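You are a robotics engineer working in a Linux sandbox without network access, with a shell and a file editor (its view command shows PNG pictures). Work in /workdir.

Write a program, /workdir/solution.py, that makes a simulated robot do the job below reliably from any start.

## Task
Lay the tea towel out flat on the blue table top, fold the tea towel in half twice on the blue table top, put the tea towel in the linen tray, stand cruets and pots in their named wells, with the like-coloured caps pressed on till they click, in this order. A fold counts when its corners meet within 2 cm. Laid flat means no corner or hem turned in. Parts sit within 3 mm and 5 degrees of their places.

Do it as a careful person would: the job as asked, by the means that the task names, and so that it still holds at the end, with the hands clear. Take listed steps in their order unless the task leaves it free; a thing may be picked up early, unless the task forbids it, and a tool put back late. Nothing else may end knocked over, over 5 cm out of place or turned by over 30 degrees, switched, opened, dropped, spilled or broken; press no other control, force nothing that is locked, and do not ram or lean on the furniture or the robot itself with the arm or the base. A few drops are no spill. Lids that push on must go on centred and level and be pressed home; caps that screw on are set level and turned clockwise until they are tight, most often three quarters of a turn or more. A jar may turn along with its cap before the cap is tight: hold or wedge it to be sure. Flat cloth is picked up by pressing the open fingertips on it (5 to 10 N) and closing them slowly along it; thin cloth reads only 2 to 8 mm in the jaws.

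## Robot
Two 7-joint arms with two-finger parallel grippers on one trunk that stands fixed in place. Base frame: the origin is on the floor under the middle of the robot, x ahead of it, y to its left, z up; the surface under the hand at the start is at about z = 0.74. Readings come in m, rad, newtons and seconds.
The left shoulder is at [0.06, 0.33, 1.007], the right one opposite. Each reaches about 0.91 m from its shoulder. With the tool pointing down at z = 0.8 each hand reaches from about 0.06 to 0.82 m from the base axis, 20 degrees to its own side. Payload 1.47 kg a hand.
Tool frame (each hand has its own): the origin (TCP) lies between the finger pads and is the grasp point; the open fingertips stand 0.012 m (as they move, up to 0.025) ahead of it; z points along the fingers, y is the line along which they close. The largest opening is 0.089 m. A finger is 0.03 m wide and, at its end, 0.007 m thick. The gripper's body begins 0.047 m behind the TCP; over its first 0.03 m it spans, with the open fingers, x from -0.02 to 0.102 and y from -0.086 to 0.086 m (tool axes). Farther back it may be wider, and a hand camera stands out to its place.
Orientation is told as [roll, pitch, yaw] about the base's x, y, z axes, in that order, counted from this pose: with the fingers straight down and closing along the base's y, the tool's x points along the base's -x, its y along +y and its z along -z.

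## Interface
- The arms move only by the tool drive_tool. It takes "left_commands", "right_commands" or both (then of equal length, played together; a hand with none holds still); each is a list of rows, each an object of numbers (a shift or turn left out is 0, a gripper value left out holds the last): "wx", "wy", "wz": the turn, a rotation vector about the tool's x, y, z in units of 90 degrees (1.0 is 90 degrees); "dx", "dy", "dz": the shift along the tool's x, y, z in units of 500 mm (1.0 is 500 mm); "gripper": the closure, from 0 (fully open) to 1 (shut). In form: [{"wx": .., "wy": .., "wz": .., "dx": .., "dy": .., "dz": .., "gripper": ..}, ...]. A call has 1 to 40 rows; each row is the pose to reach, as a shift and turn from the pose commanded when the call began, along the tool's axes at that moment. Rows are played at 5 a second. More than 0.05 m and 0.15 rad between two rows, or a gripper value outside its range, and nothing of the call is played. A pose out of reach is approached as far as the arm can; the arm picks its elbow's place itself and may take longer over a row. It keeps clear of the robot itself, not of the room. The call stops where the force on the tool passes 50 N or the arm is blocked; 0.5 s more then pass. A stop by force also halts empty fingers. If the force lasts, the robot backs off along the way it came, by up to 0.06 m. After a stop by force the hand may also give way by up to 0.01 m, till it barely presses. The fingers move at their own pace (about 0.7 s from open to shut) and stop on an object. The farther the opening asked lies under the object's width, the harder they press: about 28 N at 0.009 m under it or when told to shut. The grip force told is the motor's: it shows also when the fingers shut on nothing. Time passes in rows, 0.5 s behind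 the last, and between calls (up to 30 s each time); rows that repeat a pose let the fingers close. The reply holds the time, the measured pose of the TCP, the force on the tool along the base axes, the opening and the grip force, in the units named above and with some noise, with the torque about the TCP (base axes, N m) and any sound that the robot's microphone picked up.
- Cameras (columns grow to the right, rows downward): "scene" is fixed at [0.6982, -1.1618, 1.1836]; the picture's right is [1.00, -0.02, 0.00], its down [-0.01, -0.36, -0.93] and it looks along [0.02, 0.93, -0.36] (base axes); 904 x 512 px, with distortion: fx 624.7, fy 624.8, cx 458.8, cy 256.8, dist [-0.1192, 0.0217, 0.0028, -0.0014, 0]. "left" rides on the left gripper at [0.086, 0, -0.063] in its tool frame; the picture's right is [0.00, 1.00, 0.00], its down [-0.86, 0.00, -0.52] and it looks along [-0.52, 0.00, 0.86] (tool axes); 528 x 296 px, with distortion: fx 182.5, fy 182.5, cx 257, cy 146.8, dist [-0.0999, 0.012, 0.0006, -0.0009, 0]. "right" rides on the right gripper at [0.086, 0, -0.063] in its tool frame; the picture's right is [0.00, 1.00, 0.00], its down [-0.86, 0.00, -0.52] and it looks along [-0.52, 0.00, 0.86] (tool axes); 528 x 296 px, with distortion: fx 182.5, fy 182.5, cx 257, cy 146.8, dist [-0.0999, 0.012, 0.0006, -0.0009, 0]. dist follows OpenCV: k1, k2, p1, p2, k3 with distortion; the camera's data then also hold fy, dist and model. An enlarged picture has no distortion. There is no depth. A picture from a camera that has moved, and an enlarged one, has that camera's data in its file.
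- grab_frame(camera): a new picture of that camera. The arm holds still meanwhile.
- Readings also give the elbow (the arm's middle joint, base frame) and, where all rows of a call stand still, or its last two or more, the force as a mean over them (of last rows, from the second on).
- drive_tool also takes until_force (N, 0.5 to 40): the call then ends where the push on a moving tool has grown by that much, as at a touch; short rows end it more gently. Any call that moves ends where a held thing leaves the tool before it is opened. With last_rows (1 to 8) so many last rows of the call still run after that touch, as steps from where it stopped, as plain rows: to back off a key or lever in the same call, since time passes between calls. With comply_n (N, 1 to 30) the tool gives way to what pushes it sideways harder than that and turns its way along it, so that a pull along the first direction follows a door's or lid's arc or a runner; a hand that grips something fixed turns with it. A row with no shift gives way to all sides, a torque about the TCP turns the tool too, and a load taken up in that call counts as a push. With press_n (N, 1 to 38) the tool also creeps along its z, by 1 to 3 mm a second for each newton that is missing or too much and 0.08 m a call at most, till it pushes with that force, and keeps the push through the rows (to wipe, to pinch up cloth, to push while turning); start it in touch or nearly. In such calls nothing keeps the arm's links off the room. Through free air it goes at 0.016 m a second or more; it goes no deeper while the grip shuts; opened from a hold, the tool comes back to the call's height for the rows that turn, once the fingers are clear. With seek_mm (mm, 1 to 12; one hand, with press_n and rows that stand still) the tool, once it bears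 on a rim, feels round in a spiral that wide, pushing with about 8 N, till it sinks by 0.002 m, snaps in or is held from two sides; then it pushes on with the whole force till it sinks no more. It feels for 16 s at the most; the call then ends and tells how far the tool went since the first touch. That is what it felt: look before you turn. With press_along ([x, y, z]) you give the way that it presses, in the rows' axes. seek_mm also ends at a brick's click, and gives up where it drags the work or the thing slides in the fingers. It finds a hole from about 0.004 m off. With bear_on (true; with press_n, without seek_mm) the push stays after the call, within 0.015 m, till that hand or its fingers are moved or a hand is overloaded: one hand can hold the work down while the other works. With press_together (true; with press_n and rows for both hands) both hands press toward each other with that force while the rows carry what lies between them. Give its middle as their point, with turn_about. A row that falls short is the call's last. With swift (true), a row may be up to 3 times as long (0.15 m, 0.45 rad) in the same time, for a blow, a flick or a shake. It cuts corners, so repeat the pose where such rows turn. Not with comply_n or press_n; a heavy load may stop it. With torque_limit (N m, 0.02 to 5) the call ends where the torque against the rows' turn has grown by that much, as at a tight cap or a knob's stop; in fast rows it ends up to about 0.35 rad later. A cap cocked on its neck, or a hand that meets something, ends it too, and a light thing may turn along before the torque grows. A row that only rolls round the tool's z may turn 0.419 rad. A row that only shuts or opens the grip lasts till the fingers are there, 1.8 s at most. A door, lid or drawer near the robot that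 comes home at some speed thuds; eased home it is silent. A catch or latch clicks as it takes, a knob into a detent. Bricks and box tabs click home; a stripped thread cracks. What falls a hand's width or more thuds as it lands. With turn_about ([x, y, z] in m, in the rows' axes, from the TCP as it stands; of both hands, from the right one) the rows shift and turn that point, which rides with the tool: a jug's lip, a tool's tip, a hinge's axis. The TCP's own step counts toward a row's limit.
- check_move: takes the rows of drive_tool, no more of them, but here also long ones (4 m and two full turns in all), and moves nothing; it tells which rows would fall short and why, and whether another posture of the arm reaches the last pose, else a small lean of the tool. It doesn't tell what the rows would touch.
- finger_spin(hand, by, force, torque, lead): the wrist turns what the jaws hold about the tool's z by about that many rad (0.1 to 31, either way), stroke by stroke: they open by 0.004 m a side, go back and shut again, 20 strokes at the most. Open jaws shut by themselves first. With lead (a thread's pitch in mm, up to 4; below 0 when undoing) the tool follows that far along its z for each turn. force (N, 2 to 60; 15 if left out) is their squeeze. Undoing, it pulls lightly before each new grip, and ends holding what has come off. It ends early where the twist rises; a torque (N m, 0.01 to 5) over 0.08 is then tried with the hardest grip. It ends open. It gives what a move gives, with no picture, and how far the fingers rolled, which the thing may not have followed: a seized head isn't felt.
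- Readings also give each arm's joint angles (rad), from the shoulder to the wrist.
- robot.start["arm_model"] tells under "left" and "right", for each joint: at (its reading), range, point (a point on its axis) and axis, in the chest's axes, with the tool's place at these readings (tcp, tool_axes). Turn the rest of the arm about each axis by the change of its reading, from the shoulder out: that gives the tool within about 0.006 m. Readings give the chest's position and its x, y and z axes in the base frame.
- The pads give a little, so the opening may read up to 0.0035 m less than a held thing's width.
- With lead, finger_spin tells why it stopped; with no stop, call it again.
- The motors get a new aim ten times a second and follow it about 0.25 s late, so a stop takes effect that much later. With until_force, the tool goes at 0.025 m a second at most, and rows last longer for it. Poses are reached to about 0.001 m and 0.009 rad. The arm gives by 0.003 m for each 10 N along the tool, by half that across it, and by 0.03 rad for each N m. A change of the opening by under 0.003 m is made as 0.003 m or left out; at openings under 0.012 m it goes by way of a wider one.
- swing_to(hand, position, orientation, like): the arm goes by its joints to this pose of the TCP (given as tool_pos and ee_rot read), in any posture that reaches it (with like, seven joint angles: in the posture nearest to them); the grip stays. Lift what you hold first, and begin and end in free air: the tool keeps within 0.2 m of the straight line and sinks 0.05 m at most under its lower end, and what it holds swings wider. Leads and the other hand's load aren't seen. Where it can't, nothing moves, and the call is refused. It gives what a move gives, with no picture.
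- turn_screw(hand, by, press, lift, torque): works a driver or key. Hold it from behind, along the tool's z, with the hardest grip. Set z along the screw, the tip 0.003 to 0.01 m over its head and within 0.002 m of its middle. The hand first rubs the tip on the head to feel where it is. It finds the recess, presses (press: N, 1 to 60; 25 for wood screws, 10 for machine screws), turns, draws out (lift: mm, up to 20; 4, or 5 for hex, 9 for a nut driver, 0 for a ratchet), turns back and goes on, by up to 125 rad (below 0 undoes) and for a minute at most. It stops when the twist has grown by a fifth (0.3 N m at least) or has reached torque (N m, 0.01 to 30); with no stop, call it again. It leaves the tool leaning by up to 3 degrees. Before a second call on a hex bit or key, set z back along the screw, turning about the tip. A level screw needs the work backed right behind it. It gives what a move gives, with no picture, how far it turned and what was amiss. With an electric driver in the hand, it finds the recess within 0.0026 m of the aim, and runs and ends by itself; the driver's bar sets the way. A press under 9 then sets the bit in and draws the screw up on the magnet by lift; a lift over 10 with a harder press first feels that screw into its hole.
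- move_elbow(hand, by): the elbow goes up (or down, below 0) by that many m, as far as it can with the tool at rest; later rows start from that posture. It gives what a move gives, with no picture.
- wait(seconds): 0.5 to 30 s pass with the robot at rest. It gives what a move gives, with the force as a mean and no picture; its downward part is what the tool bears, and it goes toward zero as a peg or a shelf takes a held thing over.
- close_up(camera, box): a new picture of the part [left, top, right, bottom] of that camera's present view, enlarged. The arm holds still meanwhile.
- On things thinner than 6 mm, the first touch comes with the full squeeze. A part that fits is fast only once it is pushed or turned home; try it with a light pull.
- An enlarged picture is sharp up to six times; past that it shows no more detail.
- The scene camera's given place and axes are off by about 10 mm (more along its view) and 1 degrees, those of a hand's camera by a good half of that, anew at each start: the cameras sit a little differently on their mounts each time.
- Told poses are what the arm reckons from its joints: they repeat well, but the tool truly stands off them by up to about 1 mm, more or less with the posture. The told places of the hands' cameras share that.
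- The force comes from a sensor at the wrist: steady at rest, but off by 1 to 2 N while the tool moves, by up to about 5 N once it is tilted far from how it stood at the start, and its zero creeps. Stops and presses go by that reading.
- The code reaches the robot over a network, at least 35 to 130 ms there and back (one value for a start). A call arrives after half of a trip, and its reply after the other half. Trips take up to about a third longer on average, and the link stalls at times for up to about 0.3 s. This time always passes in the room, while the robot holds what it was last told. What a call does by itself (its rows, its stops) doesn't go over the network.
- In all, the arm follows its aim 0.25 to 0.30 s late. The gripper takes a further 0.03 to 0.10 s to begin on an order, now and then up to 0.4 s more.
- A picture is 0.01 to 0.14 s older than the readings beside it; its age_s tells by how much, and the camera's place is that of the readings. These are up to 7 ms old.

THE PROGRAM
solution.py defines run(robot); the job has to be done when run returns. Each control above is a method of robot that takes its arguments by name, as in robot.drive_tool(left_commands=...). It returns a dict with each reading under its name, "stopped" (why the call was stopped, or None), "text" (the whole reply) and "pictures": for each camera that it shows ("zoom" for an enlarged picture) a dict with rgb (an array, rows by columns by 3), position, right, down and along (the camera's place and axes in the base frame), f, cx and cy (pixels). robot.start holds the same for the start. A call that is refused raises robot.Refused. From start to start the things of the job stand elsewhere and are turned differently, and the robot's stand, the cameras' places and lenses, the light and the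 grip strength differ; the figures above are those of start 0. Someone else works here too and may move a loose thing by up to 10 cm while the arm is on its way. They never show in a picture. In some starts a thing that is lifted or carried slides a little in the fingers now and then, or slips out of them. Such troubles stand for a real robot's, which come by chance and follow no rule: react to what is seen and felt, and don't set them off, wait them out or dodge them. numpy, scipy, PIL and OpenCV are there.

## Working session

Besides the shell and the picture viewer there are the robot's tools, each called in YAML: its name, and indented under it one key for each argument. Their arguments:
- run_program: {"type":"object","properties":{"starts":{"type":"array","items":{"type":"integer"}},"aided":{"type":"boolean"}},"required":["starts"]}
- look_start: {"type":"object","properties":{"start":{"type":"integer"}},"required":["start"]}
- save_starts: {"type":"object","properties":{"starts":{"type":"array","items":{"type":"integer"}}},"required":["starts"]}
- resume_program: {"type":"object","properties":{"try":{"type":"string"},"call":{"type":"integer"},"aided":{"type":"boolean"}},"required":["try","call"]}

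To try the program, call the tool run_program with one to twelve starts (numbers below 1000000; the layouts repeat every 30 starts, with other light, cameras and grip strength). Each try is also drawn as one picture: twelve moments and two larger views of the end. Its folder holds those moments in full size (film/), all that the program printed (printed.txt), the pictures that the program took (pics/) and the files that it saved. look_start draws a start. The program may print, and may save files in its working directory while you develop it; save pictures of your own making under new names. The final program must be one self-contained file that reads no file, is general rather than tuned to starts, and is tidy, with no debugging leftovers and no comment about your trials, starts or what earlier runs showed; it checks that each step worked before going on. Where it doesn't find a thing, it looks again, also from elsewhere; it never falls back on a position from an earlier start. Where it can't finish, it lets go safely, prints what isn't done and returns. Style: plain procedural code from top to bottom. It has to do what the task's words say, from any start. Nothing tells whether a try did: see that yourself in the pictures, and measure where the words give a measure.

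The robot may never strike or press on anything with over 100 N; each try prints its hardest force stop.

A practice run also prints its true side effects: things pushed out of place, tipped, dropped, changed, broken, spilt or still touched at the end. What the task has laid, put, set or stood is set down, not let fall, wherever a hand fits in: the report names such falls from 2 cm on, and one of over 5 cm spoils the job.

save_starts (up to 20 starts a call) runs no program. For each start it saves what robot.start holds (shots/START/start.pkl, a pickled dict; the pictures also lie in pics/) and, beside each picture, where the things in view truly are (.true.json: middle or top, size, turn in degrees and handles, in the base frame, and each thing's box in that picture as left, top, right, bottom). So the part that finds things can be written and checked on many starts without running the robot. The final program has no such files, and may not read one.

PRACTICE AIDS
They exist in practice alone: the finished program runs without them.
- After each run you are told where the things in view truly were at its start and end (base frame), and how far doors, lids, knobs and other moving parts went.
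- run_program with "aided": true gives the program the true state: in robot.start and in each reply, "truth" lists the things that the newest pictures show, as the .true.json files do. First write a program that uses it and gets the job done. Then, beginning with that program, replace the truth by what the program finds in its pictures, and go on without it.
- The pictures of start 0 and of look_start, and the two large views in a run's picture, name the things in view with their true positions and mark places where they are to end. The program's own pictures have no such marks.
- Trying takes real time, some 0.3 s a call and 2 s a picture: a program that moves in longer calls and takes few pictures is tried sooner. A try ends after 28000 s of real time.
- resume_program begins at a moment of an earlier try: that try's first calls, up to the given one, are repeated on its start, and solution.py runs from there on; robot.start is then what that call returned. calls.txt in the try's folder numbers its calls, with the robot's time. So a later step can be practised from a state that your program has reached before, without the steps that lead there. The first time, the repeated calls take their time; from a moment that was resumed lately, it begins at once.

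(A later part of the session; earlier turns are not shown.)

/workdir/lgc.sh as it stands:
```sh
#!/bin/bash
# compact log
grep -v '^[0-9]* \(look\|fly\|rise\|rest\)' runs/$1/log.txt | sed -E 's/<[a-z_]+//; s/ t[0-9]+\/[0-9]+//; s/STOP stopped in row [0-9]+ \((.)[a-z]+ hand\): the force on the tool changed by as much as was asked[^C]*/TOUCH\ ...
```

run_program:
  starts: [1,2,3,4,5,6,7,8,9,10,11,12]
  aided: true

```text
start 1: the program ran to its end; ended at 314 s after 182 calls; force stops 0; side effects: none; picture: runs/036_start1/film.png
truly, at the start (base frame, m): tea towel middle [0.617, 0.092, 0.762], its own corners [[0.741, 0.092, 0.742], [0.657, 0.135, 0.741], [0.49, 0.009, 0.776], [0.575, 0.096, 0.78]], 18% lying open; blue table top top [0.73, 0.05, 0.74], turned 90.0 degrees; linen tray top [0.691, 0.447, 0.745], turned 178.0 degrees; wooden cruet stand middle [0.772, -0.218, 0.752], turned 110.0 degrees; oil cruet middle [0.485, -0.371, 0.791], turned -10.0 degrees; vinegar cruet middle [0.595, -0.367, 0.791], turned -153.0 degrees; salt pot middle [0.779, -0.397, 0.77], turned 6.0 degrees; pepper pot middle [0.43, -0.164, 0.77], turned 32.0 degrees; green cruet cap middle [0.505, -0.17, 0.75], turned -157.0 degrees; purple cruet cap middle [0.569, -0.434, 0.75], turned -77.0 degrees; silver trough middle [0.5, -0.653, 0.748], turned -90.0 degrees; red thumb nut middle [0.52, -0.59, 0.748], turned 90.0 degrees; silver trough middle [0.5, -0.719, 0.748], turned -90.0 degrees; silver trough middle [0.5, -0.785, 0.748], turned -90.0 degrees; red thumb nut middle [0.61, -0.59, 0.748], turned 90.0 degrees
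truly, at the end (base frame, m): tea towel middle [0.559, 0.115, 0.755], its own corners [[0.483, 0.086, 0.741], [0.496, 0.158, 0.75], [0.811, 0.104, 0.752], [0.518, 0.084, 0.751]], 25% lying open; blue table top top [0.73, 0.05, 0.74], turned 90.0 degrees; wooden cruet stand middle [0.772, -0.218, 0.752], turned 110.0 degrees; oil cruet middle [0.485, -0.371, 0.791], turned -10.0 degrees; vinegar cruet middle [0.595, -0.367, 0.791], turned -153.0 degrees; salt pot middle [0.779, -0.397, 0.77], turned 6.0 degrees; pepper pot middle [0.43, -0.164, 0.77], turned 32.0 degrees; green cruet cap middle [0.505, -0.17, 0.75], turned -157.0 degrees; purple cruet cap middle [0.569, -0.434, 0.75], turned -77.0 degrees; red thumb nut middle [0.52, -0.59, 0.748], turned 90.0 degrees; silver trough middle [0.5, -0.653, 0.748], turned -90.0 degrees; silver trough middle [0.5, -0.719, 0.748], turned -90.0 degrees; red thumb nut middle [0.61, -0.59, 0.748], turned 90.0 degrees

start 2: the program ran to its end; ended at 370 s after 181 calls; force stops 0; side effects: none; picture: runs/036_start2/film.png
truly, at the start (base frame, m): tea towel middle [0.581, -0.034, 0.762], its own corners [[0.698, -0.042, 0.741], [0.631, 0.011, 0.741], [0.455, -0.114, 0.741], [0.541, -0.016, 0.796]], 19% lying open; blue table top top [0.68, 0.0, 0.74], turned 90.0 degrees; linen tray top [0.63, 0.384, 0.745], turned 176.0 degrees; wooden cruet stand middle [0.738, -0.421, 0.752], turned 144.0 degrees; oil cruet middle [0.618, -0.153, 0.791], turned -157.0 degrees; vinegar cruet middle [0.442, -0.494, 0.791], turned 171.0 degrees; salt pot middle [0.415, -0.425, 0.77], turned 157.0 degrees; pepper pot middle [0.45, -0.314, 0.77], turned -113.0 degrees; green cruet cap middle [0.458, -0.241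, 0.75], turned -139.0 degrees; purple cruet cap middle [0.523, -0.406, 0.75], turned 154.0 degrees; red thumb nut middle [0.47, -0.64, 0.748], turned 90.0 degrees; red thumb nut middle [0.56, -0.64, 0.748], turned 90.0 degrees; silver trough middle [0.45, -0.703, 0.748], turned -90.0 degrees; linen tray middle [0.63, 0.384, 0.765], turned 176.0 degrees
truly, at the end (base frame, m): tea towel middle [0.629, 0.381, 0.756], its own corners [[0.572, 0.483, 0.746], [0.547, 0.469, 0.748], [0.512, 0.46, 0.746], [0.546, 0.435, 0.746]], 25% lying open; blue table top top [0.68, 0.0, 0.74], turned 90.0 degrees; linen tray top [0.63, 0.384, 0.745], turned 176.0 degrees; wooden cruet stand middle [0.738, -0.421, 0.752], turned 144.0 degrees; oil cruet middle [0.623, -0.319, 0.791], turned -172.0 degrees; vinegar cruet middle [0.442, -0.494, 0.791], turned 171.0 degrees; salt pot middle [0.415, -0.425, 0.77], turned 157.0 degrees; pepper pot middle [0.45, -0.314, 0.77], turned -113.0 degrees; green cruet cap middle [0.458, -0.241, 0.75], turned -139.0 degrees; purple cruet cap middle [0.523, -0.406, 0.75], turned 154.0 degrees; linen tray middle [0.63, 0.384, 0.765], turned 176.0 degrees; red thumb nut middle [0.47, -0.64, 0.748], turned 90.0 degrees; silver trough middle [0.45, -0.703, 0.748], turned -90.0 degrees; red thumb nut middle [0.56, -0.64, 0.748], turned 90.0 degrees

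start 3: the program ran to its end; ended at 393 s after 223 calls; force stops 0; side effects: none; picture: runs/036_start3/film.png
truly, at the start (base frame, m): tea towel middle [0.542, 0.002, 0.76], its own corners [[0.653, 0.053, 0.742], [0.556, 0.077, 0.741], [0.479, -0.133, 0.744], [0.497, 0.016, 0.758]], 19% lying open; blue table top top [0.73, 0.0, 0.74], turned 90.0 degrees; linen tray top [0.672, 0.352, 0.745], turned -157.0 degrees; wooden cruet stand middle [0.814, -0.314, 0.752], turned -67.0 degrees; oil cruet middle [0.555, -0.322, 0.791], turned -89.0 degrees; vinegar cruet middle [0.535, -0.169, 0.791], turned -104.0 degrees; salt pot middle [0.416, -0.474, 0.77], turned 164.0 degrees; pepper pot middle [0.611, -0.409, 0.77], turned 161.0 degrees; green cruet cap middle [0.682, -0.153, 0.75], turned 85.0 degrees; purple cruet cap middle [0.518, -0.236, 0.75], turned 163.0 degrees; red thumb nut middle [0.52, -0.64, 0.748], turned 90.0 degrees; red thumb nut middle [0.61, -0.64, 0.748], turned 90.0 degrees
truly, at the end (base frame, m): tea towel middle [0.533, -0.003, 0.738], its own corners [[0.65, -0.063, 0.742], [0.791, -0.047, 0.765], [0.372, -0.027, 0.7], [0.38, 0.062, 0.621]], 47% lying open; blue table top top [0.73, 0.0, 0.74], turned 90.0 degrees; linen tray top [0.672, 0.352, 0.745], turned -157.0 degrees; wooden cruet stand middle [0.814, -0.314, 0.752], turned -67.0 degrees; oil cruet middle [0.528, -0.347, 0.791], turned -89.0 degrees; vinegar cruet middle [0.429, -0.347, 0.791], turned -120.0 degrees; salt pot middle [0.416, -0.474, 0.77], turned 164.0 degrees; pepper pot middle [0.611, -0.409, 0.77], turned 161.0 degrees; green cruet cap middle [0.637, -0.248, 0.75], turned 87.0 degrees; purple cruet cap middle [0.518, -0.236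, 0.75], turned 163.0 degrees; red thumb nut middle [0.52, -0.64, 0.748], turned 90.0 degrees; silver trough middle [0.5, -0.703, 0.748], turned -90.0 degrees

start 4: the program ran to its end; ended at 538 s after 252 calls; force stops 0; side effects: none; picture: runs/036_start4/film.png
truly, at the start (base frame, m): tea towel middle [0.581, -0.077, 0.76], its own corners [[0.7, -0.074, 0.743], [0.62, -0.029, 0.741], [0.474, -0.183, 0.749], [0.532, -0.075, 0.779]], 20% lying open; blue table top top [0.68, -0.05, 0.74], turned 90.0 degrees; linen tray top [0.518, 0.336, 0.745], turned 176.0 degrees; wooden cruet stand middle [0.682, -0.293, 0.752], turned 78.0 degrees; oil cruet middle [0.489, -0.485, 0.791], turned 133.0 degrees; vinegar cruet middle [0.389, -0.595, 0.791], turned 31.0 degrees; salt pot middle [0.625, -0.457, 0.77], turned 13.0 degrees; pepper pot middle [0.471, -0.286, 0.77], turned -93.0 degrees; green cruet cap middle [0.414, -0.479, 0.75], turned -149.0 degrees; purple cruet cap middle [0.531, -0.345, 0.75], turned 52.0 degrees; red thumb nut middle [0.47, -0.69, 0.748], turned 90.0 degrees; red thumb nut middle [0.56, -0.69, 0.748], turned 90.0 degrees; silver trough middle [0.45, -0.753, 0.748], turned -90.0 degrees; linen tray middle [0.518, 0.336, 0.765], turned 176.0 degrees
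truly, at the end (base frame, m): tea towel middle [0.523, 0.337, 0.756], its own corners [[0.437, 0.432, 0.761], [0.43, 0.391, 0.746], [0.457, 0.432, 0.746], [0.423, 0.407, 0.762]], 23% lying open; blue table top top [0.68, -0.05, 0.74], turned 90.0 degrees; linen tray top [0.518, 0.336, 0.745], turned 176.0 degrees; wooden cruet stand middle [0.682, -0.293, 0.752], turned 78.0 degrees; oil cruet middle [0.489, -0.485, 0.791], turned 133.0 degrees; vinegar cruet middle [0.389, -0.595, 0.791], turned 31.0 degrees; salt pot middle [0.625, -0.457, 0.77], turned 13.0 degrees; pepper pot middle [0.471, -0.286, 0.77], turned -93.0 degrees; green cruet cap middle [0.414, -0.479, 0.75], turned -149.0 degrees; purple cruet cap middle [0.531, -0.345, 0.75], turned 52.0 degrees; linen tray middle [0.518, 0.336, 0.765], turned 176.0 degrees; red thumb nut middle [0.47, -0.69, 0.748], turned 90.0 degrees; silver trough middle [0.45, -0.753, 0.748], turned -90.0 degrees; red thumb nut middle [0.56, -0.69, 0.748], turned 90.0 degrees

start 5: the program ran to its end; ended at 315 s after 200 calls; force stops 0; side effects: none; picture: runs/036_start5/film.png
truly, at the start (base frame, m): tea towel middle [0.383, -0.003, 0.76], its own corners [[0.509, 0.019, 0.742], [0.419, 0.047, 0.741], [0.277, -0.126, 0.745], [0.336, -0.026, 0.758]], 20% lying open; blue table top top [0.58, 0.05, 0.74], turned 90.0 degrees; linen tray top [0.564, 0.334, 0.745], turned -156.0 degrees; wooden cruet stand middle [0.679, -0.36, 0.752], turned 118.0 degrees; oil cruet middle [0.326, -0.401, 0.791], turned 71.0 degrees; vinegar cruet middle [0.297, -0.152, 0.791], turned 153.0 degrees; salt pot middle [0.468, -0.351, 0.77], turned -114.0 degrees; pepper pot middle [0.517, -0.095, 0.77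], turned -41.0 degrees; green cruet cap middle [0.491, -0.227, 0.75], turned 52.0 degrees; purple cruet cap middle [0.343, -0.222, 0.75], turned 53.0 degrees; linen tray middle [0.564, 0.334, 0.765], turned -156.0 degrees
truly, at the end (base frame, m): tea towel middle [0.501, -0.113, 0.757], its own corners [[0.711, -0.053, 0.741], [0.706, -0.085, 0.741], [0.428, -0.095, 0.741], [0.41, -0.146, 0.741]], 23% lying open; blue table top top [0.58, 0.05, 0.74], turned 90.0 degrees; wooden cruet stand middle [0.679, -0.36, 0.752], turned 118.0 degrees; oil cruet middle [0.326, -0.401, 0.791], turned 71.0 degrees; vinegar cruet middle [0.357, -0.318, 0.761], turned -167.0 degrees; salt pot middle [0.468, -0.351, 0.77], turned -114.0 degrees; pepper pot middle [0.517, -0.095, 0.77], turned -41.0 degrees; green cruet cap middle [0.491, -0.227, 0.75], turned 52.0 degrees; purple cruet cap middle [0.435, -0.224, 0.75], turned 52.0 degrees; red thumb nut middle [0.37, -0.59, 0.748], turned 90.0 degrees; red thumb nut middle [0.46, -0.59, 0.748], turned 90.0 degrees; silver trough middle [0.35, -0.653, 0.748], turned -90.0 degrees; silver trough middle [0.35, -0.719, 0.748], turned -90.0 degrees; silver trough middle [0.53, -0.653, 0.748], turned -90.0 degrees

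start 6: the program ran to its end; ended at 362 s after 194 calls; force stops 0; side effects: none; picture: runs/036_start6/film.png
truly, at the start (base frame, m): tea towel middle [0.475, 0.108, 0.761], its own corners [[0.591, 0.144, 0.741], [0.503, 0.161, 0.741], [0.373, -0.015, 0.747], [0.403, 0.034, 0.749]], 19% lying open; blue table top top [0.63, 0.1, 0.74], turned 90.0 degrees; linen tray top [0.504, 0.431, 0.745], turned 171.0 degrees; wooden cruet stand middle [0.742, -0.231, 0.752], turned 2.0 degrees; oil cruet middle [0.434, -0.136, 0.791], turned 47.0 degrees; vinegar cruet middle [0.588, -0.104, 0.791], turned -161.0 degrees; salt pot middle [0.386, -0.317, 0.77], turned 1.0 degrees; pepper pot middle [0.402, -0.404, 0.77], turned -29.0 degrees; green cruet cap middle [0.338, -0.265, 0.75], turned -163.0 degrees; purple cruet cap middle [0.586, -0.298, 0.75], turned 115.0 degrees; silver trough middle [0.4, -0.603, 0.748], turned -90.0 degrees; silver trough middle [0.4, -0.669, 0.748], turned -90.0 degrees; red thumb nut middle [0.42, -0.54, 0.748], turned 90.0 degrees; silver trough middle [0.4, -0.735, 0.748], turned -90.0 degrees; red thumb nut middle [0.51, -0.54, 0.748], turned 90.0 degrees; linen tray middle [0.504, 0.431, 0.765], turned 171.0 degrees
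truly, at the end (base frame, m): tea towel middle [0.477, 0.103, 0.75], its own corners [[0.36, 0.277, 0.78], [0.539, 0.156, 0.761], [0.719, 0.037, 0.741], [0.495, 0.118, 0.742]], 35% lying open; blue table top top [0.63, 0.1, 0.74], turned 90.0 degrees; wooden cruet stand middle [0.742, -0.231, 0.752], turned 2.0 degrees; oil cruet middle [0.484, -0.268, 0.791], turned 32.0 degrees; vinegar cruet middle [0.513, -0.368, 0.791], turned 169.0 degrees; salt pot middle [0.386, -0.317, 0.77], turned 1.0 degrees; pepper pot middle [0.402, -0.404, 0.77], turned -29.0 degrees; green cruet cap middle [0.338, -0.265, 0.75], turned -163.0 degrees; purple cruet cap middle [0.586, -0.298, 0.75], turned 115.0 degrees; red thumb nut middle [0.42, -0.54, 0.748], turned 90.0 degrees; silver trough middle [0.4, -0.603, 0.748], turned -90.0 degrees; red thumb nut middle [0.51, -0.54, 0.748], turned 90.0 degrees; silver trough middle [0.4, -0.669, 0.748], turned -90.0 degrees; silver trough middle [0.4, -0.735, 0.748], turned -90.0 degrees; silver trough middle [0.58, -0.603, 0.748], turned -90.0 degrees

start 7: the program ran to its end; ended at 442 s after 253 calls; force stops 0; side effects: none; picture: runs/036_start7/film.png
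truly, at the start (base frame, m): tea towel middle [0.634, 0.037, 0.758], its own corners [[0.765, 0.062, 0.741], [0.675, 0.086, 0.741], [0.514, -0.063, 0.777], [0.531, -0.071, 0.758]], 22% lying open; blue table top top [0.78, 0.05, 0.74], turned 90.0 degrees; linen tray top [0.695, 0.412, 0.745], turned -174.0 degrees; wooden cruet stand middle [0.734, -0.323, 0.752], turned -91.0 degrees; oil cruet middle [0.601, -0.362, 0.791], turned 176.0 degrees; vinegar cruet middle [0.496, -0.307, 0.791], turned 77.0 degrees; salt pot middle [0.538, -0.413, 0.77], turned -29.0 degrees; pepper pot middle [0.613, -0.167, 0.77], turned -3.0 degrees; green cruet cap middle [0.635, -0.446, 0.75], turned 177.0 degrees; purple cruet cap middle [0.73, -0.172, 0.75], turned 51.0 degrees; red thumb nut middle [0.57, -0.59, 0.748], turned 90.0 degrees; red thumb nut middle [0.66, -0.59, 0.748], turned 90.0 degrees; silver trough middle [0.55, -0.653, 0.748], turned -90.0 degrees
truly, at the end (base frame, m): tea towel middle [0.579, -0.003, 0.741], its own corners [[0.414, -0.042, 0.622], [0.417, -0.083, 0.722], [0.84, -0.001, 0.741], [0.693, 0.007, 0.744]], 31% lying open; linen tray top [0.695, 0.412, 0.745], turned -174.0 degrees; wooden cruet stand middle [0.734, -0.323, 0.752], turned -91.0 degrees; oil cruet middle [0.601, -0.362, 0.791], turned 176.0 degrees; vinegar cruet middle [0.488, -0.326, 0.791], turned 77.0 degrees; salt pot middle [0.538, -0.413, 0.77], turned -29.0 degrees; pepper pot middle [0.577, -0.245, 0.77], turned -3.0 degrees; green cruet cap middle [0.635, -0.446, 0.75], turned 177.0 degrees; purple cruet cap middle [0.477, -0.227, 0.75], turned 25.0 degrees; red thumb nut middle [0.57, -0.59, 0.748], turned 90.0 degrees; silver trough middle [0.55, -0.653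, 0.748], turned -90.0 degrees

start 8: the program ran to its end; ended at 461 s after 243 calls; force stops 0; side effects: none; picture: runs/036_start8/film.png
truly, at the start (base frame, m): tea towel middle [0.497, 0.132, 0.762], its own corners [[0.614, 0.165, 0.743], [0.523, 0.195, 0.741], [0.409, 0.01, 0.746], [0.452, 0.121, 0.768]], 20% lying open; blue table top top [0.63, 0.1, 0.74], turned 90.0 degrees; linen tray top [0.471, 0.424, 0.745], turned -178.0 degrees; wooden cruet stand middle [0.759, -0.173, 0.752], turned 89.0 degrees; oil cruet middle [0.636, -0.116, 0.791], turned -167.0 degrees; vinegar cruet middle [0.4, -0.195, 0.791], turned 37.0 degrees; salt pot middle [0.449, -0.091, 0.77], turned 109.0 degrees; pepper pot middle [0.315, -0.258, 0.77], turned -142.0 degrees; green cruet cap middle [0.677, -0.311, 0.75], turned -151.0 degrees; purple cruet cap middle [0.369, -0.371, 0.75], turned -51.0 degrees; red thumb nut middle [0.42, -0.54, 0.748], turned 90.0 degrees; linen tray middle [0.471, 0.424, 0.765], turned -178.0 degrees
truly, at the end (base frame, m): tea towel middle [0.464, 0.423, 0.754], its own corners [[0.366, 0.465, 0.746], [0.355, 0.492, 0.749], [0.345, 0.491, 0.747], [0.347, 0.479, 0.746]], 23% lying open; blue table top top [0.63, 0.1, 0.74], turned 90.0 degrees; linen tray top [0.471, 0.424, 0.745], turned -178.0 degrees; wooden cruet stand middle [0.759, -0.173, 0.752], turned 89.0 degrees; oil cruet middle [0.596, -0.227, 0.791], turned -167.0 degrees; vinegar cruet middle [0.416, -0.228, 0.791], turned 37.0 degrees; salt pot middle [0.476, -0.148, 0.77], turned 109.0 degrees; pepper pot middle [0.315, -0.258, 0.77], turned -142.0 degrees; green cruet cap middle [0.677, -0.311, 0.75], turned -151.0 degrees; purple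 cruet cap middle [0.369, -0.371, 0.75], turned -51.0 degrees; linen tray middle [0.471, 0.424, 0.765], turned -178.0 degrees; red thumb nut middle [0.42, -0.54, 0.748], turned 90.0 degrees; silver trough middle [0.4, -0.603, 0.748], turned -90.0 degrees; red thumb nut middle [0.51, -0.54, 0.748], turned 90.0 degrees; silver trough middle [0.4, -0.669, 0.748], turned -90.0 degrees; silver trough middle [0.4, -0.735, 0.748], turned -90.0 degrees

start 9: the program ran to its end; ended at 362 s after 205 calls; force stops 0; side effects: none; picture: runs/036_start9/film.png
truly, at the start (base frame, m): tea towel middle [0.593, -0.04, 0.763], its own corners [[0.707, 0.007, 0.741], [0.616, 0.023, 0.741], [0.513, -0.166, 0.743], [0.54, -0.062, 0.757]], 20% lying open; blue table top top [0.73, -0.05, 0.74], turned 90.0 degrees; linen tray top [0.66, 0.258, 0.745], turned 167.0 degrees; wooden cruet stand middle [0.79, -0.399, 0.752], turned 163.0 degrees; oil cruet middle [0.474, -0.32, 0.791], turned 70.0 degrees; vinegar cruet middle [0.445, -0.527, 0.791], turned 10.0 degrees; salt pot middle [0.607, -0.497, 0.77], turned 98.0 degrees; pepper pot middle [0.567, -0.28, 0.77], turned -12.0 degrees; green cruet cap middle [0.694, -0.263, 0.75], turned -117.0 degrees; purple cruet cap middle [0.66, -0.47, 0.75], turned -3.0 degrees; linen tray middle [0.66, 0.258, 0.765], turned 167.0 degrees
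truly, at the end (base frame, m): tea towel middle [0.72, -0.101, 0.751], its own corners [[0.675, -0.031, 0.771], [0.58, 0.004, 0.741], [0.855, -0.233, 0.76], [0.673, -0.221, 0.741]], 37% lying open; blue table top top [0.73, -0.05, 0.74], turned 90.0 degrees; linen tray top [0.66, 0.258, 0.745], turned 167.0 degrees; wooden cruet stand middle [0.79, -0.399, 0.752], turned 163.0 degrees; oil cruet middle [0.472, -0.427, 0.791], turned 55.0 degrees; vinegar cruet middle [0.445, -0.527, 0.791], turned 10.0 degrees; salt pot middle [0.607, -0.497, 0.77], turned 98.0 degrees; pepper pot middle [0.573, -0.348, 0.77], turned -11.0 degrees; green cruet cap middle [0.661, -0.328, 0.75], turned -117.0 degrees; purple cruet cap middle [0.66, -0.47, 0.75], turned -3.0 degrees; red thumb nut middle [0.52, -0.69, 0.748], turned 90.0 degrees

start 10: the program ran to its end; ended at 405 s after 231 calls; force stops 0; side effects: none; picture: runs/036_start10/film.png
truly, at the start (base frame, m): tea towel middle [0.663, 0.05, 0.76], its own corners [[0.777, 0.065, 0.741], [0.7, 0.105, 0.741], [0.562, -0.065, 0.749], [0.634, 0.111, 0.748]], 20% lying open; blue table top top [0.73, 0.05, 0.74], turned 90.0 degrees; linen tray top [0.612, 0.305, 0.745], turned -162.0 degrees; wooden cruet stand middle [0.822, -0.363, 0.752], turned -133.0 degrees; oil cruet middle [0.437, -0.225, 0.791], turned -32.0 degrees; vinegar cruet middle [0.591, -0.312, 0.791], turned -79.0 degrees; salt pot middle [0.486, -0.421, 0.77], turned 101.0 degrees; pepper pot middle [0.397, -0.394, 0.77], turned -129.0 degrees; green cruet cap middle [0.491, -0.36, 0.75], turned 139.0 degrees; purple cruet cap middle [0.553, -0.076, 0.75], turned -76.0 degrees; linen tray middle [0.612, 0.305,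 0.765], turned -162.0 degrees; red thumb nut middle [0.52, -0.59, 0.748], turned 90.0 degrees
truly, at the end (base frame, m): tea towel middle [0.533, -0.048, 0.739], its own corners [[0.61, -0.108, 0.742], [0.757, -0.054, 0.744], [0.358, -0.042, 0.706], [0.376, -0.003, 0.626]], 45% lying open; blue table top top [0.73, 0.05, 0.74], turned 90.0 degrees; linen tray top [0.612, 0.305, 0.745], turned -162.0 degrees; wooden cruet stand middle [0.822, -0.363, 0.752], turned -133.0 degrees; oil cruet middle [0.669, -0.446, 0.791], turned -62.0 degrees; vinegar cruet middle [0.589, -0.386, 0.791], turned -79.0 degrees; salt pot middle [0.486, -0.421, 0.77], turned 101.0 degrees; pepper pot middle [0.397, -0.394, 0.77], turned -129.0 degrees; green cruet cap middle [0.491, -0.36, 0.75], turned 139.0 degrees; purple cruet cap middle [0.552, -0.294, 0.75], turned -173.0 degrees; red thumb nut middle [0.52, -0.59, 0.748], turned 90.0 degrees; silver trough middle [0.5, -0.653, 0.748], turned -90.0 degrees; silver trough middle [0.5, -0.719, 0.748], turned -90.0 degrees; red thumb nut middle [0.61, -0.59, 0.748], turned 90.0 degrees

start 11: the program ran to its end; ended at 448 s after 232 calls; force stops 0; side effects: none; picture: runs/036_start11/film.png
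truly, at the start (base frame, m): tea towel middle [0.597, 0.001, 0.76], its own corners [[0.73, 0.019, 0.743], [0.642, 0.05, 0.741], [0.492, -0.109, 0.745], [0.503, -0.094, 0.749]], 20% lying open; blue table top top [0.73, 0.0, 0.74], turned 90.0 degrees; linen tray top [0.675, 0.37, 0.745], turned 174.0 degrees; wooden cruet stand middle [0.666, -0.408, 0.752], turned 14.0 degrees; oil cruet middle [0.477, -0.34, 0.791], turned 115.0 degrees; vinegar cruet middle [0.563, -0.281, 0.791], turned 100.0 degrees; salt pot middle [0.523, -0.416, 0.77], turned 80.0 degrees; pepper pot middle [0.733, -0.216, 0.77], turned -59.0 degrees; green cruet cap middle [0.624, -0.247, 0.75], turned 154.0 degrees; purple cruet cap middle [0.448, -0.432, 0.75], turned 9.0 degrees
truly, at the end (base frame, m): tea towel middle [0.514, -0.015, 0.737], its own corners [[0.378, -0.046, 0.598], [0.363, 0.09, 0.709], [0.772, 0.0, 0.741], [0.638, -0.004, 0.741]], 36% lying open; blue table top top [0.73, 0.0, 0.74], turned 90.0 degrees; wooden cruet stand middle [0.666, -0.408, 0.752], turned 14.0 degrees; oil cruet middle [0.477, -0.34, 0.791], turned 115.0 degrees; vinegar cruet middle [0.539, -0.507, 0.791], turned 85.0 degrees; salt pot middle [0.523, -0.416, 0.77], turned 80.0 degrees; pepper pot middle [0.769, -0.257, 0.77], turned -74.0 degrees; green cruet cap middle [0.623, -0.247, 0.75], turned 155.0 degrees; purple cruet cap middle [0.448, -0.432, 0.75], turned 9.0 degrees; red thumb nut middle [0.52, -0.64, 0.748], turned 90.0 degrees; silver trough middle [0.5, -0.703, 0.748], turned -90.0 degrees

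start 12: the program ran to its end; ended at 291 s after 180 calls; force stops 0; side effects: none; picture: runs/036_start12/film.png
truly, at the start (base frame, m): tea towel middle [0.556, -0.058, 0.759], its own corners [[0.676, -0.079, 0.741], [0.598, -0.031, 0.741], [0.411, -0.123, 0.741], [0.451, -0.112, 0.741]], 19% lying open; blue table top top [0.68, -0.05, 0.74], turned 90.0 degrees; linen tray top [0.623, 0.226, 0.745], turned -155.0 degrees; wooden cruet stand middle [0.82, -0.466, 0.752], turned -88.0 degrees; oil cruet middle [0.548, -0.543, 0.791], turned 26.0 degrees; vinegar cruet middle [0.568, -0.238, 0.791], turned 173.0 degrees; salt pot middle [0.417, -0.557, 0.77], turned -13.0 degrees; pepper pot middle [0.376, -0.345, 0.77], turned -36.0 degrees; green cruet cap middle [0.637, -0.319, 0.75], turned 86.0 degrees; purple cruet cap middle [0.435, -0.344, 0.75], turned 64.0 degrees; linen tray middle [0.623, 0.226, 0.765], turned -155.0 degrees
truly, at the end (base frame, m): tea towel middle [0.507, -0.166, 0.752], its own corners [[0.557, -0.155, 0.742], [0.418, -0.2, 0.742], [0.485, -0.084, 0.765], [0.742, -0.17, 0.741]], 35% lying open; blue table top top [0.68, -0.05, 0.74], turned 90.0 degrees; wooden cruet stand middle [0.82, -0.466, 0.752], turned -88.0 degrees; oil cruet middle [0.548, -0.543, 0.791], turned 26.0 degrees; vinegar cruet middle [0.647, -0.498, 0.791], turned 152.0 degrees; salt pot middle [0.417, -0.557, 0.77], turned -13.0 degrees; pepper pot middle [0.377, -0.428, 0.77], turned -51.0 degrees; green cruet cap middle [0.637, -0.398, 0.75], turned 56.0 degrees; purple cruet cap middle [0.478, -0.398, 0.75], turned 49.0 degrees; red thumb nut middle [0.47, -0.69, 0.748], turned 90.0 degrees; silver trough middle [0.45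, -0.753, 0.748], turned -90.0 degrees; red thumb nut middle [0.56, -0.69, 0.748], turned 90.0 degrees
```

```bash
cd /workdir; cat > sm.sh <<'E'
#!/bin/bash
for d in $(ls -d runs/$1_start* | sort -V); do echo "== $d $(grep -oE ' t[0-9]+/[0-9]+' $d/log.txt | tail -1)"; grep -E "^(${2:-STAGE|span|LOOK|TROUBLE|ROOM|FIT|MATCH|GRIP|CORNER})" $d/log.txt | sed -E 's/(span 0\.[0-9]{3})[0-9]*/\1/; s/, /,/g; s/ +/ /g; s/\. / /g' | cut -c1-130 | tr '\n' ';' ; echo; done
E
chmod +x sm.sh; ./sm.sh 036
```

```text
== runs/036_start1  t314/1403
STAGE flatten 90 0.048;CORNER [0.475 0.004] -106 63 [4.9 9.5];span 0.498;span 0.576;CORNER [0.6 0.212] 165 98 [4.6 2.6];CORNER [ 0.59 -0.023] -167 98 [0.7 3.7];span 0.547;TROUBLE the towel is not in view;LOOK [[-33,-22],[-23,-68],[253,33],[366,4]] 0.49;FIT [404 170.] [ 59 67 114 94.] [-94 -21.];STAGE flatten 90 0.048;CORNER [0.387 0.181] 130 82 [1.4 2.6];span 0.464;TROUBLE the left hand has lost the towel;LOOK [[76,-4],[89,68],[404,14],[111,-6]] 0.25;TROUBLE the towel does not lie square;TROUBLE late;
== runs/036_start2  t370/1564
STAGE flatten 45 0.04;CORNER [ 0.452 -0.109] -104 93 [15.2 6.1];span 0.515;CORNER [0.566 0.12 ] 162 98 [3.7 2.4];CORNER [ 0.597 -0.162] -134 139 [4.5 1.4];span 0.567;CORNER [0.541 0.163] 12 97 [1.9 4.3];span 0.226;LOOK [[450,-150],[450,155],[-21,154],[-21,-163]] 0.97;FIT [471 306.] [ 7 13 18 6.] [-14 2.];STAGE fold1;GRIP [0.0032,0.0032];LOOK [[20,-173],[9,145],[8,156],[4,-159]] 0.5;MATCH [[16,-14],[1,-11]] max 329;FIT [230 319.] [11 10 15 8.] [-13 6.];STAGE turn;LOOK [[322,-102],[3,-104],[-8,-105],[306,-117]] 0.49;MATCH [[16,15],[11,1]] max 330;FIT [323 228.] [ 8 10 11 14.] [-14 7.];STAGE fold2;GRIP [0.0032,0.0041];LOOK [[-7,-97],[10,-111],[30,-129],[19,-114]] 0.27;MATCH [[-26,17],[-20,18]] max 49;FIT [170 244.] [ 1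 12 1 1.] [-11 11.];STAGE tray;GRIP 0.0048;MATCH [[26,48],[35,9]] max 64;
== runs/036_start3  t392/1654
STAGE flatten 90 0.04;CORNER [ 0.426 -0.122] -137 109 [2.6 7.6];span 0.487;span 0.554;CORNER [0.552 0.098] 167 98 [4.5 1.9];CORNER [ 0.624 -0.149] -154 112 [ 1.1 10.8];TROUBLE no corner of the towel lies free;LOOK [[345,228],[145,115],[393,-159],[221,-115]] 0.42;FIT [161 410.] [123 139 192 111.] [-158 60.];STAGE flatten 90 0.04;CORNER [0.72 0.221] 88 106 [7.4 7.2];span 0.498;span 0.562;CORNER [0.579 0.119] 163 99 [3.8 2.1];CORNER [ 0.594 -0.091] -168 116 [ 1 12.2];span 0.522;TROUBLE the towel is not in view;LOOK [[246,-43],[387,-27],[-32,-7],[-24,82]] 0.47;FIT [397 167.] [ 65 61 93 125.] [-102 -20.];TROUBLE late;
== runs/036_start4  t538/2384
STAGE flatten 90 0.048;CORNER [ 0.448 -0.171] -110 64 [25.2 13.3];span 0.532;CORNER [0.504 0.129] 164 97 [3.2 2.3];CORNER [ 0.542 -0.116] -163 98 [1.6 4.7];span 0.509;CORNER [0.554 0.131] 9 100 [2.6 5.3];TROUBLE the towel's next corner does not lie free;LOOK [[275,-65],[359,13],[98,-130],[24,-200]] 0.31;FIT [411 107.] [124 97 91 137.] [-155 -23.];STAGE flatten 90 0.048;CORNER [0.459 0.031] 116 144 [1.7 5 ];span 0.386;span 0.580;CORNER [0.603 0.132] 162 96 [3.2 1.8];CORNER [ 0.549 -0.128] -146 138 [3.2 3.9];span 0.499;CORNER [0.563 0.133] 12 96 [2.3 3.1];span 0.237;LOOK [[-10,138],[2,-176],[464,-145],[437,140]] 0.98;FIT [469 308.] [10 9 21 34.] [-23 1.];STAGE fold1;GRIP [0.0043,0.0043];LOOK [[27,172],[7,-140],[26,-169],[25,122]] 0.5;MATCH [[2,50],[-19,29]] max 341;FIT [224 330.] [18 17 16 9.] [-21 15.];STAGE turn;LOOK [[-13,-90],[293,-119],[324,-102],[32,-96]] 0.49;MATCH [[-45,6],[-31,-17]] max 337;FIT [328 225.] [ 9 20 19 21.] [-21 12.];STAGE fold2;GRIP [0.0036,0.0043];LOOK [[0,-99],[40,-120],[2,-113],[20,-114]] 0.27;MATCH [[-20,15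],[38,-7]] max 45;FIT [168 237.] [5 7 9 3.] [-6 7.];STAGE tray;GRIP 0.0071;MATCH [[14,25],[-27,-41]] max 49;
== runs/036_start5  t314/1509
ROOM the vinegar cruet could not be picked up;STAGE flatten 45 0.04;CORNER [ 0.259 -0.118] -102 64 [17.2 11.1];span 0.446;span 0.481;span 0.488;span 0.480;span 0.476;TROUBLE the towel's opposite corners were not found;LOOK [[401,-3],[396,-35],[118,-45],[100,-96]] 0.23;FIT [369 67.] [134 118 156 115.] [-158 -35.];TROUBLE late;
== runs/036_start6  t361/1553
STAGE flatten 90 0.04;CORNER [ 0.346 -0.002] -113 58 [24.1 7 ];span 0.496;span 0.560;CORNER [0.512 0.21 ] 161 99 [3.6 1.4];CORNER [ 0.499 -0.068] -161 98 [1.5 4.5];span 0.522;CORNER [ 0.548 -0.05 ] -3 98 [5.6 0.9];TROUBLE the towel's next corner does not lie free;LOOK [[238,78],[26,204],[275,3],[379,-36]] 0.35;FIT [377 124.] [109 149 125 83.] [-110 -14.];STAGE flatten 90 0.04;CORNER [0.337 0.26 ] 122 76 [17.3 6.7];span 0.512;CORNER [0.455 0.181] 169 97 [3.5 2.6];CORNER [ 0.479 -0.027] -167 98 [1.5 4.3];span 0.558;CORNER [ 0.548 -0.086] -14 94 [4.7 2 ];TROUBLE the towel's next corner does not lie free;LOOK [[50,217],[229,96],[409,-23],[185,58]] 0.35;FIT [329 161.] [100 159 156 32.] [-115 -5.];TROUBLE late;
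== runs/036_start7  t441/1932
STAGE flatten 90 0.048;CORNER [ 0.502 -0.071] -123 88 [8.3 5.4];span 0.468;span 0.517;CORNER [0.737 0.188] 126 117 [1.7 9.3];CORNER [ 0.635 -0.179] -144 96 [2.3 2.6];span 0.541;TROUBLE the towel is not in view;LOOK [[-48,34],[-35,13],[237,30],[367,-19]] 0.35;FIT [392 125.] [109 120 140 106.] [-117 -10.];STAGE flatten 90 0.048;CORNER [0.432 0.051] 133 88 [1.4 1.6];span 0.396;span 0.544;CORNER [0.609 0.159] 157 100 [2.9 4.5];CORNER [ 0.638 -0.122] -164 93 [1.3 3.5];span 0.533;TROUBLE the towel is not in view;LOOK [[-38,-42],[-35,-83],[388,-1],[241,7]] 0.31;FIT [419 91.] [ 88 76 145 131.] [-134 -25.];TROUBLE late;
== runs/036_start8  t461/2089
STAGE flatten 45 0.04;CORNER [0.373 0.023] -116 55 [29.8 10.1];span 0.427;span 0.494;span 0.582;CORNER [0.474 0.181] 178 99 [5.6 1.8];CORNER [ 0.498 -0.02 ] -164 93 [1.4 3.4];span 0.562;CORNER [ 0.536 -0.041] -6 96 [4.3 1.3];span 0.226;LOOK [[-16,-164],[-22,152],[450,151],[455,-151]] 0.97;FIT [470 307.] [ 7 10 9 12.] [-12 1.];STAGE fold1;GRIP [0.0023,0.0023];LOOK [[5,-161],[4,155],[5,157],[7,-159]] 0.51;MATCH [[-2,-2],[-1,-2]] max 318;FIT [236 314.] [6 8 4 3.] [-6 1.];STAGE turn;LOOK [[345,-124],[29,-111],[27,-110],[343,-123]] 0.51;MATCH [[2,-1],[2,-1]] max 318;FIT [316 233.] [2 5 7 4.] [-6 2.];STAGE fold2;GRIP [0.0048,0.004];LOOK [[20,-126],[10,-120],[6,-122],[18,-123]] 0.25;MATCH [[2,-3],[4,2]] max 15;FIT [160 236.] [3 3 1 2.] [-5 3.];STAGE tray;GRIP 0.0105;MATCH [[19,-14],[10,1]] max 33;
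== runs/036_start9  t362/1541
STAGE flatten 90 0.04;CORNER [ 0.471 -0.154] -117 60 [29.5 6.8];span 0.519;CORNER [0.554 0.005] 157 109 [9.1 1.6];CORNER [ 0.569 -0.235] -165 98 [1.6 3.3];span 0.514;TROUBLE the towel is not in view;LOOK [[-44,-17],[-21,-52],[179,28],[374,-19]] 0.46;FIT [387 160.] [ 63 88 140 127.] [-112 -18.];STAGE flatten 90 0.04;CORNER [ 0.386 -0.006] 130 82 [1.4 1.7];span 0.410;span 0.557;CORNER [0.575 0.018] 159 105 [10.3 2.1];CORNER [ 0.665 -0.253] -133 126 [3.6 2.3];TROUBLE no corner of the towel lies free;LOOK [[268,69],[173,104],[448,-133],[266,-121]] 0.37;FIT [178 349.] [134 146 140 138.] [-158 40.];TROUBLE late;
== runs/036_start10  t404/1754
STAGE flatten 90 0.048;CORNER [ 0.555 -0.062] -78 70 [7.4 3.5];span 0.473;span 0.564;CORNER [0.635 0.097] 155 100 [4.3 2.4];CORNER [ 0.59 -0.179] -166 98 [1.4 4.2];TROUBLE the left hand has lost the towel;LOOK [[97,50],[110,-163],[235,88],[363,13]] 0.35;FIT [335 148.] [102 98 115 155.] [-125 -35.];STAGE flatten 90 0.048;CORNER [ 0.45 -0.018] 121 103 [ 6.3 12.4];span 0.426;span 0.564;CORNER [0.594 0.061] 163 98 [4.4 2.1];CORNER [ 0.614 -0.213] -144 133 [1.2 2 ];span 0.533;TROUBLE the towel is not in view;LOOK [[206,-48],[353,6],[-46,18],[-28,57]] 0.45;FIT [407 153.] [ 82 59 129 137.] [-118 -28.];TROUBLE late;
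== runs/036_start11  t447/1952
STAGE flatten 45 0.04;CORNER [ 0.475 -0.102] -124 74 [8.6 4.9];span 0.438;span 0.506;span 0.557;CORNER [0.567 0.105] 165 98 [3.2 2 ];CORNER [ 0.605 -0.139] -147 96 [3.7 3.6];span 0.517;CORNER [0.536 0.123] 12 101 [1.7 6.3];TROUBLE the towel's next corner does not lie free;LOOK [[267,-5],[366,31],[148,-117],[46,-182]] 0.29;FIT [417 117.] [129 118 93 161.] [-139 -11.];STAGE flatten 45 0.04;CORNER [0.512 0.013] 119 163 [2.7 2.4];span 0.222;span 0.581;CORNER [0.594 0.101] 165 96 [2.7 2 ];CORNER [ 0.59 -0.157] -162 97 [2.4 3.5];span 0.525;TROUBLE the towel is not in view;LOOK [[-26,-36],[-41,100],[368,10],[234,6]] 0.36;FIT [410 121.] [ 83 73 159 142.] [-128 -28.];TROUBLE late;
== runs/036_start12  t290/1006
STAGE flatten 90 0.04;CORNER [ 0.413 -0.121] -130 76 [14.2 18.6];TROUBLE the left hand has lost the towel;LOOK [[155,-80],[32,38],[390,57],[402,-49]] 0.29;FIT [395 109.] [115 136 129 105.] [-124 -28.];STAGE flatten 90 0.04;CORNER [ 0.391 -0.139] 121 114 [11.2 3.8];span 0.473;TROUBLE the left hand has lost the towel;LOOK [[195,15],[56,-30],[123,86],[380,0]] 0.35;FIT [386 120.] [109 126 132 154.] [-117 -29.];TROUBLE not flat;
```

```bash
cd /workdir && for s in 1 7 11; do echo == $s; ./lgc.sh 036_start$s 230 | grep -B9 -m1 'TROUBLE the towel is not in view'; done; ls runs/036_start1/pics | tail -30 | tr '\n' ' '
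```

```text
== 1
112 take_lowest_corner L[530,-5,1024] F[-1,0,0] g88.8/0 C[[74,-176,388],[114,-102,279],[122,-246,511],[109,-172,771]] o0.13
113 squeeze L[530,-5,1024] F[-1,0,0] g3.7/1 C[[76,-173,388],[124,-97,289],[124,-249,512],[109,-171,771]] o0.13
114 set_gap L[530,-5,1024] F[-1,0,0] g1.1/28 C[[69,-171,388],[123,-97,289],[122,-252,512],[109,-171,771]] o0.13
115 take_lowest_corner L[556,336,1215] F[0,0,0] g1.1/28 R[554,-156,1215] F[0,0,0] g3.0/10 C[[146,118,216],[149,241,473],[205,-139,245],[145,-242,446]] o0.21
116 pull_taut L[556,364,1214] F[-1,-2,0] g1.1/28 R[554,-184,1215] F[0,2,0] g3.0/10 TOUCHr C[[165,99,239],[149,269,472],[97,-130,272],[144,-270,448]] o0.21
span 0.5473495146596062
117 trail L[369,350,876] F[0,-2,0] g1.1/28 R[372,-172,874] F[0,1,0] g2.2/10 C[[106,79,8],[-38,255,134],[71,-133,4],[-36,-268,108]] o0.34
118 take_short_side L[447,250,805] F[-1,0,0] g1.1/28 C[[93,62,8],[40,155,63],[80,-140,4],[-36,-270,103]] o0.32
119 set_gap L[447,250,805] F[-1,0,0] g50.0/0 C[[-30,-196,-293],[-62,-368,-400],[-39,-100,-18],[-36,-269,103]] o0.11
TROUBLE the towel is not in view
== 7
149 take_lowest_corner L[510,-96,1020] F[-2,0,-1] g88.8/0 C[[102,-37,385],[68,-90,278],[47,-143,514],[72,-85,770]] o0.12
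150 squeeze L[510,-96,1019] F[-1,0,-1] g3.2/0 C[[107,-26,386],[58,-98,282],[47,-143,514],[72,-85,770]] o0.12
151 set_gap L[510,-96,1019] F[-2,0,-1] g1.2/28 C[[90,-27,384],[58,-98,282],[49,-147,514],[72,-85,770]] o0.13
152 take_lowest_corner L[600,248,1214] F[0,0,0] g1.6/28 R[598,-246,1216] F[0,0,0] g2.4/28 C[[126,105,196],[148,244,473],[150,-148,238],[146,-243,440]] o0.18
153 pull_taut L[599,272,1214] F[0,-2,0] g1.6/28 R[598,-271,1216] F[1,1,0] g2.4/28 TOUCHr C[[130,91,216],[148,268,472],[140,-131,264],[147,-268,439]] o0.17
span 0.5412658984597958
154 trail L[370,259,875] F[0,-1,0] g1.6/29 R[369,-256,875] F[0,0,0] g2.4/28 C[[64,67,1],[-82,256,133],[102,-121,7],[-84,-262,100]] o0.45
155 take_short_side L[492,160,804] F[0,0,0] g1.2/28 C[[-51,34,-181],[39,157,62],[91,-105,7],[-83,-262,100]] o0.33
156 set_gap L[492,160,804] F[0,0,0] g50.4/0 C[[-157,-363,-289],[-100,-527,-338],[-86,-280,-121],[-83,-262,99]] o0.22
TROUBLE the towel is not in view
== 11
211 pinch L[626,98,767] F[0,0,0] g40.0/0 R[620,-152,768] F[-1,0,1] g39.7/0 C[[181,-148,1],[371,-133,44],[187,109,1],[357,112,59]] o0.36
212 pinch L[627,98,767] F[0,0,4] g2.9/10 R[621,-152,766] F[0,0,5] g2.9/11 C[[196,-154,1],[371,-130,38],[202,117,1],[345,113,59]] o0.33
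213 squeeze L[626,98,767] F[0,0,1] g2.9/10 R[620,-152,767] F[-1,0,1] g2.9/10 C[[195,-154,1],[370,-129,38],[201,117,1],[344,113,59]] o0.33
214 trail L[554,220,1214] F[0,0,0] g2.9/10 R[555,-242,1215] F[-1,0,1] g2.9/10 C[[166,-252,435],[157,-129,211],[158,252,438],[212,111,221]] o0.26
215 pull_taut L[554,252,1214] F[0,-2,0] g2.9/10 R[555,-274,1216] F[-1,1,1] g2.9/10 TOUCHr C[[170,-280,435],[142,-117,241],[160,282,436],[151,85,259]] o0.19
span 0.5254272350781921
216 trail L[370,241,874] F[0,0,0] g2.9/11 R[371,-261,874] F[-1,0,1] g2.9/10 C[[-17,-268,94],[125,-100,1],[-26,272,97],[126,100,1]] o0.43
217 take_short_side R[444,-170,804] F[-1,0,1] g2.9/10 C[[49,-184,28],[114,-89,1],[-26,273,98],[134,118,1]] o0.41
218 set_gap R[444,-171,804] F[-1,0,1] g49.6/0 C[[-149,125,-359],[-56,-17,-187],[-27,274,100],[39,51,1]] o0.19
TROUBLE the towel is not in view
160_zoom.json 160_zoom.png 162_zoom.json 162_zoom.png 171_right.json 171_right.png 173_right.json 173_right.png 176_right.json 176_right.png 178_right.json 178_right.png 181_right.json 181_right.png 192_left.json 192_left.png 194_left.json 194_left.png 197_left.json 197_left.png 199_left.json 199_left.png 201_left.json 201_left.png 205_zoom.json 205_zoom.png 215_zoom.json 215_zoom.png 216_zoom.json 216_zoom.png 
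```

```bash
cd /workdir && for s in 1 10 12; do echo == $s; ./lgc.sh 036_start$s 250 | grep -B8 'lost the towel'; done; cat pm.py
```

```text
== 1
span 0.4642972690832018
156 hand_over L[518,120,1219] F[0,0,0] g3.0/28 R[500,-102,1531] F[1,0,-1] g1.5/28 C[[87,-50,466],[105,-105,535],[92,-205,789],[64,-171,543]] o0.13
157 set_gap L[518,120,1219] F[0,0,0] g88.8/0 C[[180,-33,278],[16,-242,367],[92,-205,788],[97,-154,539]] o0.12
158 take_lowest_corner L[450,281,1175] F[-1,0,0] g88.8/0 R[501,-100,1530] F[1,0,-1] g1.5/28 C[[149,-180,264],[105,-219,364],[93,-203,788],[93,-171,540]] o0.08
LOW [-0.003  0.014  0.005] true [ 0.049  0.06  -0.517]
169 take_lowest_corner L[567,-16,1024] F[0,0,0] g88.8/0 C[[175,-143,265],[106,-210,364],[93,-203,788],[90,-168,539]] o0.09
170 squeeze L[566,-17,1024] F[0,0,0] g4.4/0 C[[192,-155,269],[100,-225,364],[93,-203,788],[95,-168,539]] o0.08
171 set_gap L[566,-17,1024] F[0,0,0] g0.4/28 C[[170,-171,266],[93,-221,363],[93,-203,788],[92,-168,539]] o0.08
TROUBLE the left hand has lost the towel
== 10
128 trail L[749,92,805] F[0,0,0] g2.6/28 R[752,-210,805] F[0,0,0] g1.9/27 C[[344,172,75],[227,155,1],[348,-159,63],[182,-118,1]] o0.29
129 set_gap L[749,92,805] F[-1,0,0] g49.9/0 R[752,-210,805] F[0,0,1] g49.6/0 C[[330,152,9],[227,155,1],[388,-119,26],[182,-118,1]] o0.29
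CORNER [0.635 0.097] 155 100 [4.3 2.4]
CORNER [ 0.59  -0.179] -166 98 [1.4 4.2]
134 pinch L[660,86,768] F[0,0,2] g47.4/0 R[616,-171,769] F[-1,0,1] g49.6/0 C[[337,180,1],[227,154,1],[388,-119,26],[182,-118,1]] o0.30
135 pinch L[661,86,769] F[-1,1,5] g1.6/0 R[617,-171,766] F[-1,0,4] g2.9/4 C[[346,184,1],[213,159,1],[381,-110,23],[206,-113,0]] o0.30
136 squeeze L[660,86,769] F[0,1,2] g1.9/0 R[616,-171,767] F[0,0,1] g2.6/28 C[[346,184,3],[213,159,1],[381,-110,23],[205,-113,1]] o0.30
137 trail L[553,171,1215] F[0,1,0] g0.0/23 R[556,-289,1215] F[0,-1,0] g2.6/28 C[[165,-212,41],[105,-187,1],[147,-237,208],[153,-234,442]] o0.12
TROUBLE the left hand has lost the towel
== 12
104 squeeze R[431,-100,771] F[0,0,1] g3.2/28 C[[314,91,1],[236,139,1],[35,63,1],[79,44,24]] o0.20
105 take_lowest_corner L[450,279,1175] F[0,0,0] g88.8/0 R[502,-98,1530] F[0,0,0] g3.2/28 C[[241,91,325],[164,102,354],[142,146,782],[146,50,768]] o0.08
LOW [-0.039 -0.009 -0.002] true [ 0.085  0.019 -0.454]
116 take_lowest_corner L[566,-80,1080] F[-1,-1,1] g88.8/0 C[[240,98,325],[170,77,355],[142,146,782],[145,50,768]] o0.08
117 squeeze L[566,-80,1080] F[-1,-1,1] g12.7/18 C[[209,96,328],[174,105,355],[142,146,783],[145,50,768]] o0.07
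118 set_gap L[566,-80,1081] F[-1,-1,1] g12.7/18 C[[209,96,328],[164,106,354],[142,146,782],[145,50,768]] o0.08
119 take_lowest_corner L[511,48,1215] F[0,-3,-1] g12.7/18 R[512,-384,1213] F[0,3,0] g3.2/28 C[[154,228,478],[136,135,232],[116,-164,449],[137,-227,446]] o0.16
120 pull_taut L[510,53,1215] F[0,-1,0] g0.0/15 R[513,-389,1212] F[0,0,-1] g3.2/28 TOUCHr C[[243,-245,16],[101,-419,87],[139,-156,433],[144,-255,454]] o0.13
TROUBLE the left hand has lost the towel
--
span 0.47357814363895157
154 hand_over L[519,124,1213] F[0,-1,0] g4.0/6 R[499,-102,1532] F[0,0,0] g2.4/27 C[[213,63,380],[142,287,456],[190,45,537],[130,71,798]] o0.15
155 set_gap L[519,124,1213] F[0,-1,-1] g88.8/0 C[[251,107,384],[53,54,275],[216,98,541],[130,71,798]] o0.13
156 take_lowest_corner L[450,280,1175] F[1,0,0] g88.8/0 R[501,-100,1531] F[0,0,1] g2.4/27 C[[182,19,378],[84,95,269],[174,59,532],[132,73,796]] o0.11
LOW [0.005 0.013 0.015] true [-0.087  0.017 -0.511]
167 take_lowest_corner L[438,-60,1041] F[0,-1,1] g88.8/0 C[[174,35,375],[34,85,274],[178,72,530],[132,73,796]] o0.11
168 squeeze L[438,-61,1042] F[0,-1,1] g4.3/0 C[[164,32,375],[44,68,273],[171,71,529],[132,73,796]] o0.11
169 set_gap L[438,-61,1042] F[0,-2,0] g0.0/22 C[[168,40,374],[43,68,274],[173,76,529],[132,73,796]] o0.11
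TROUBLE the left hand has lost the towel
import sys,cv2,numpy as np,glob
# pm.py run cols width [pattern] [last] : montage of a run's pictures
fs=sorted(glob.glob(f'runs/{sys.argv[1]}/pics/*{sys.argv[4] if len(sys.argv)>4 else ""}*.png'))
if len(sys.argv)>5: fs=eval('fs['+sys.argv[5]+']')
cols,w=int(sys.argv[2]),int(sys.argv[3]); h=w*9//16; ims=[]
for f in fs:
    im=cv2.imread(f); s=min(w/im.shape[1],h/im.shape[0]); im=cv2.resize(im,None,fx=s,fy=s,interpolation=cv2.INTER_AREA)[:h,:w]
    im=np.clip(im.astype(float)*min(2.2,205/np.percentile(im,95)),0,255).astype(np.uint8)
    o=np.zeros((h,w,3),np.uint8); o[:im.shape[0],:im.shape[1]]=im; cv2.putText(o,f.split('/')[-1][:-4],(3,12),0,0.45,(0,255,255),1); ims.append(o)
while len(ims)%cols: ims.append(np.zeros_like(ims[0]))
cv2.imwrite('v.png',np.vstack([np.hstack(ims[i:i+cols]) for i in range(0,len(ims),cols)]))
```

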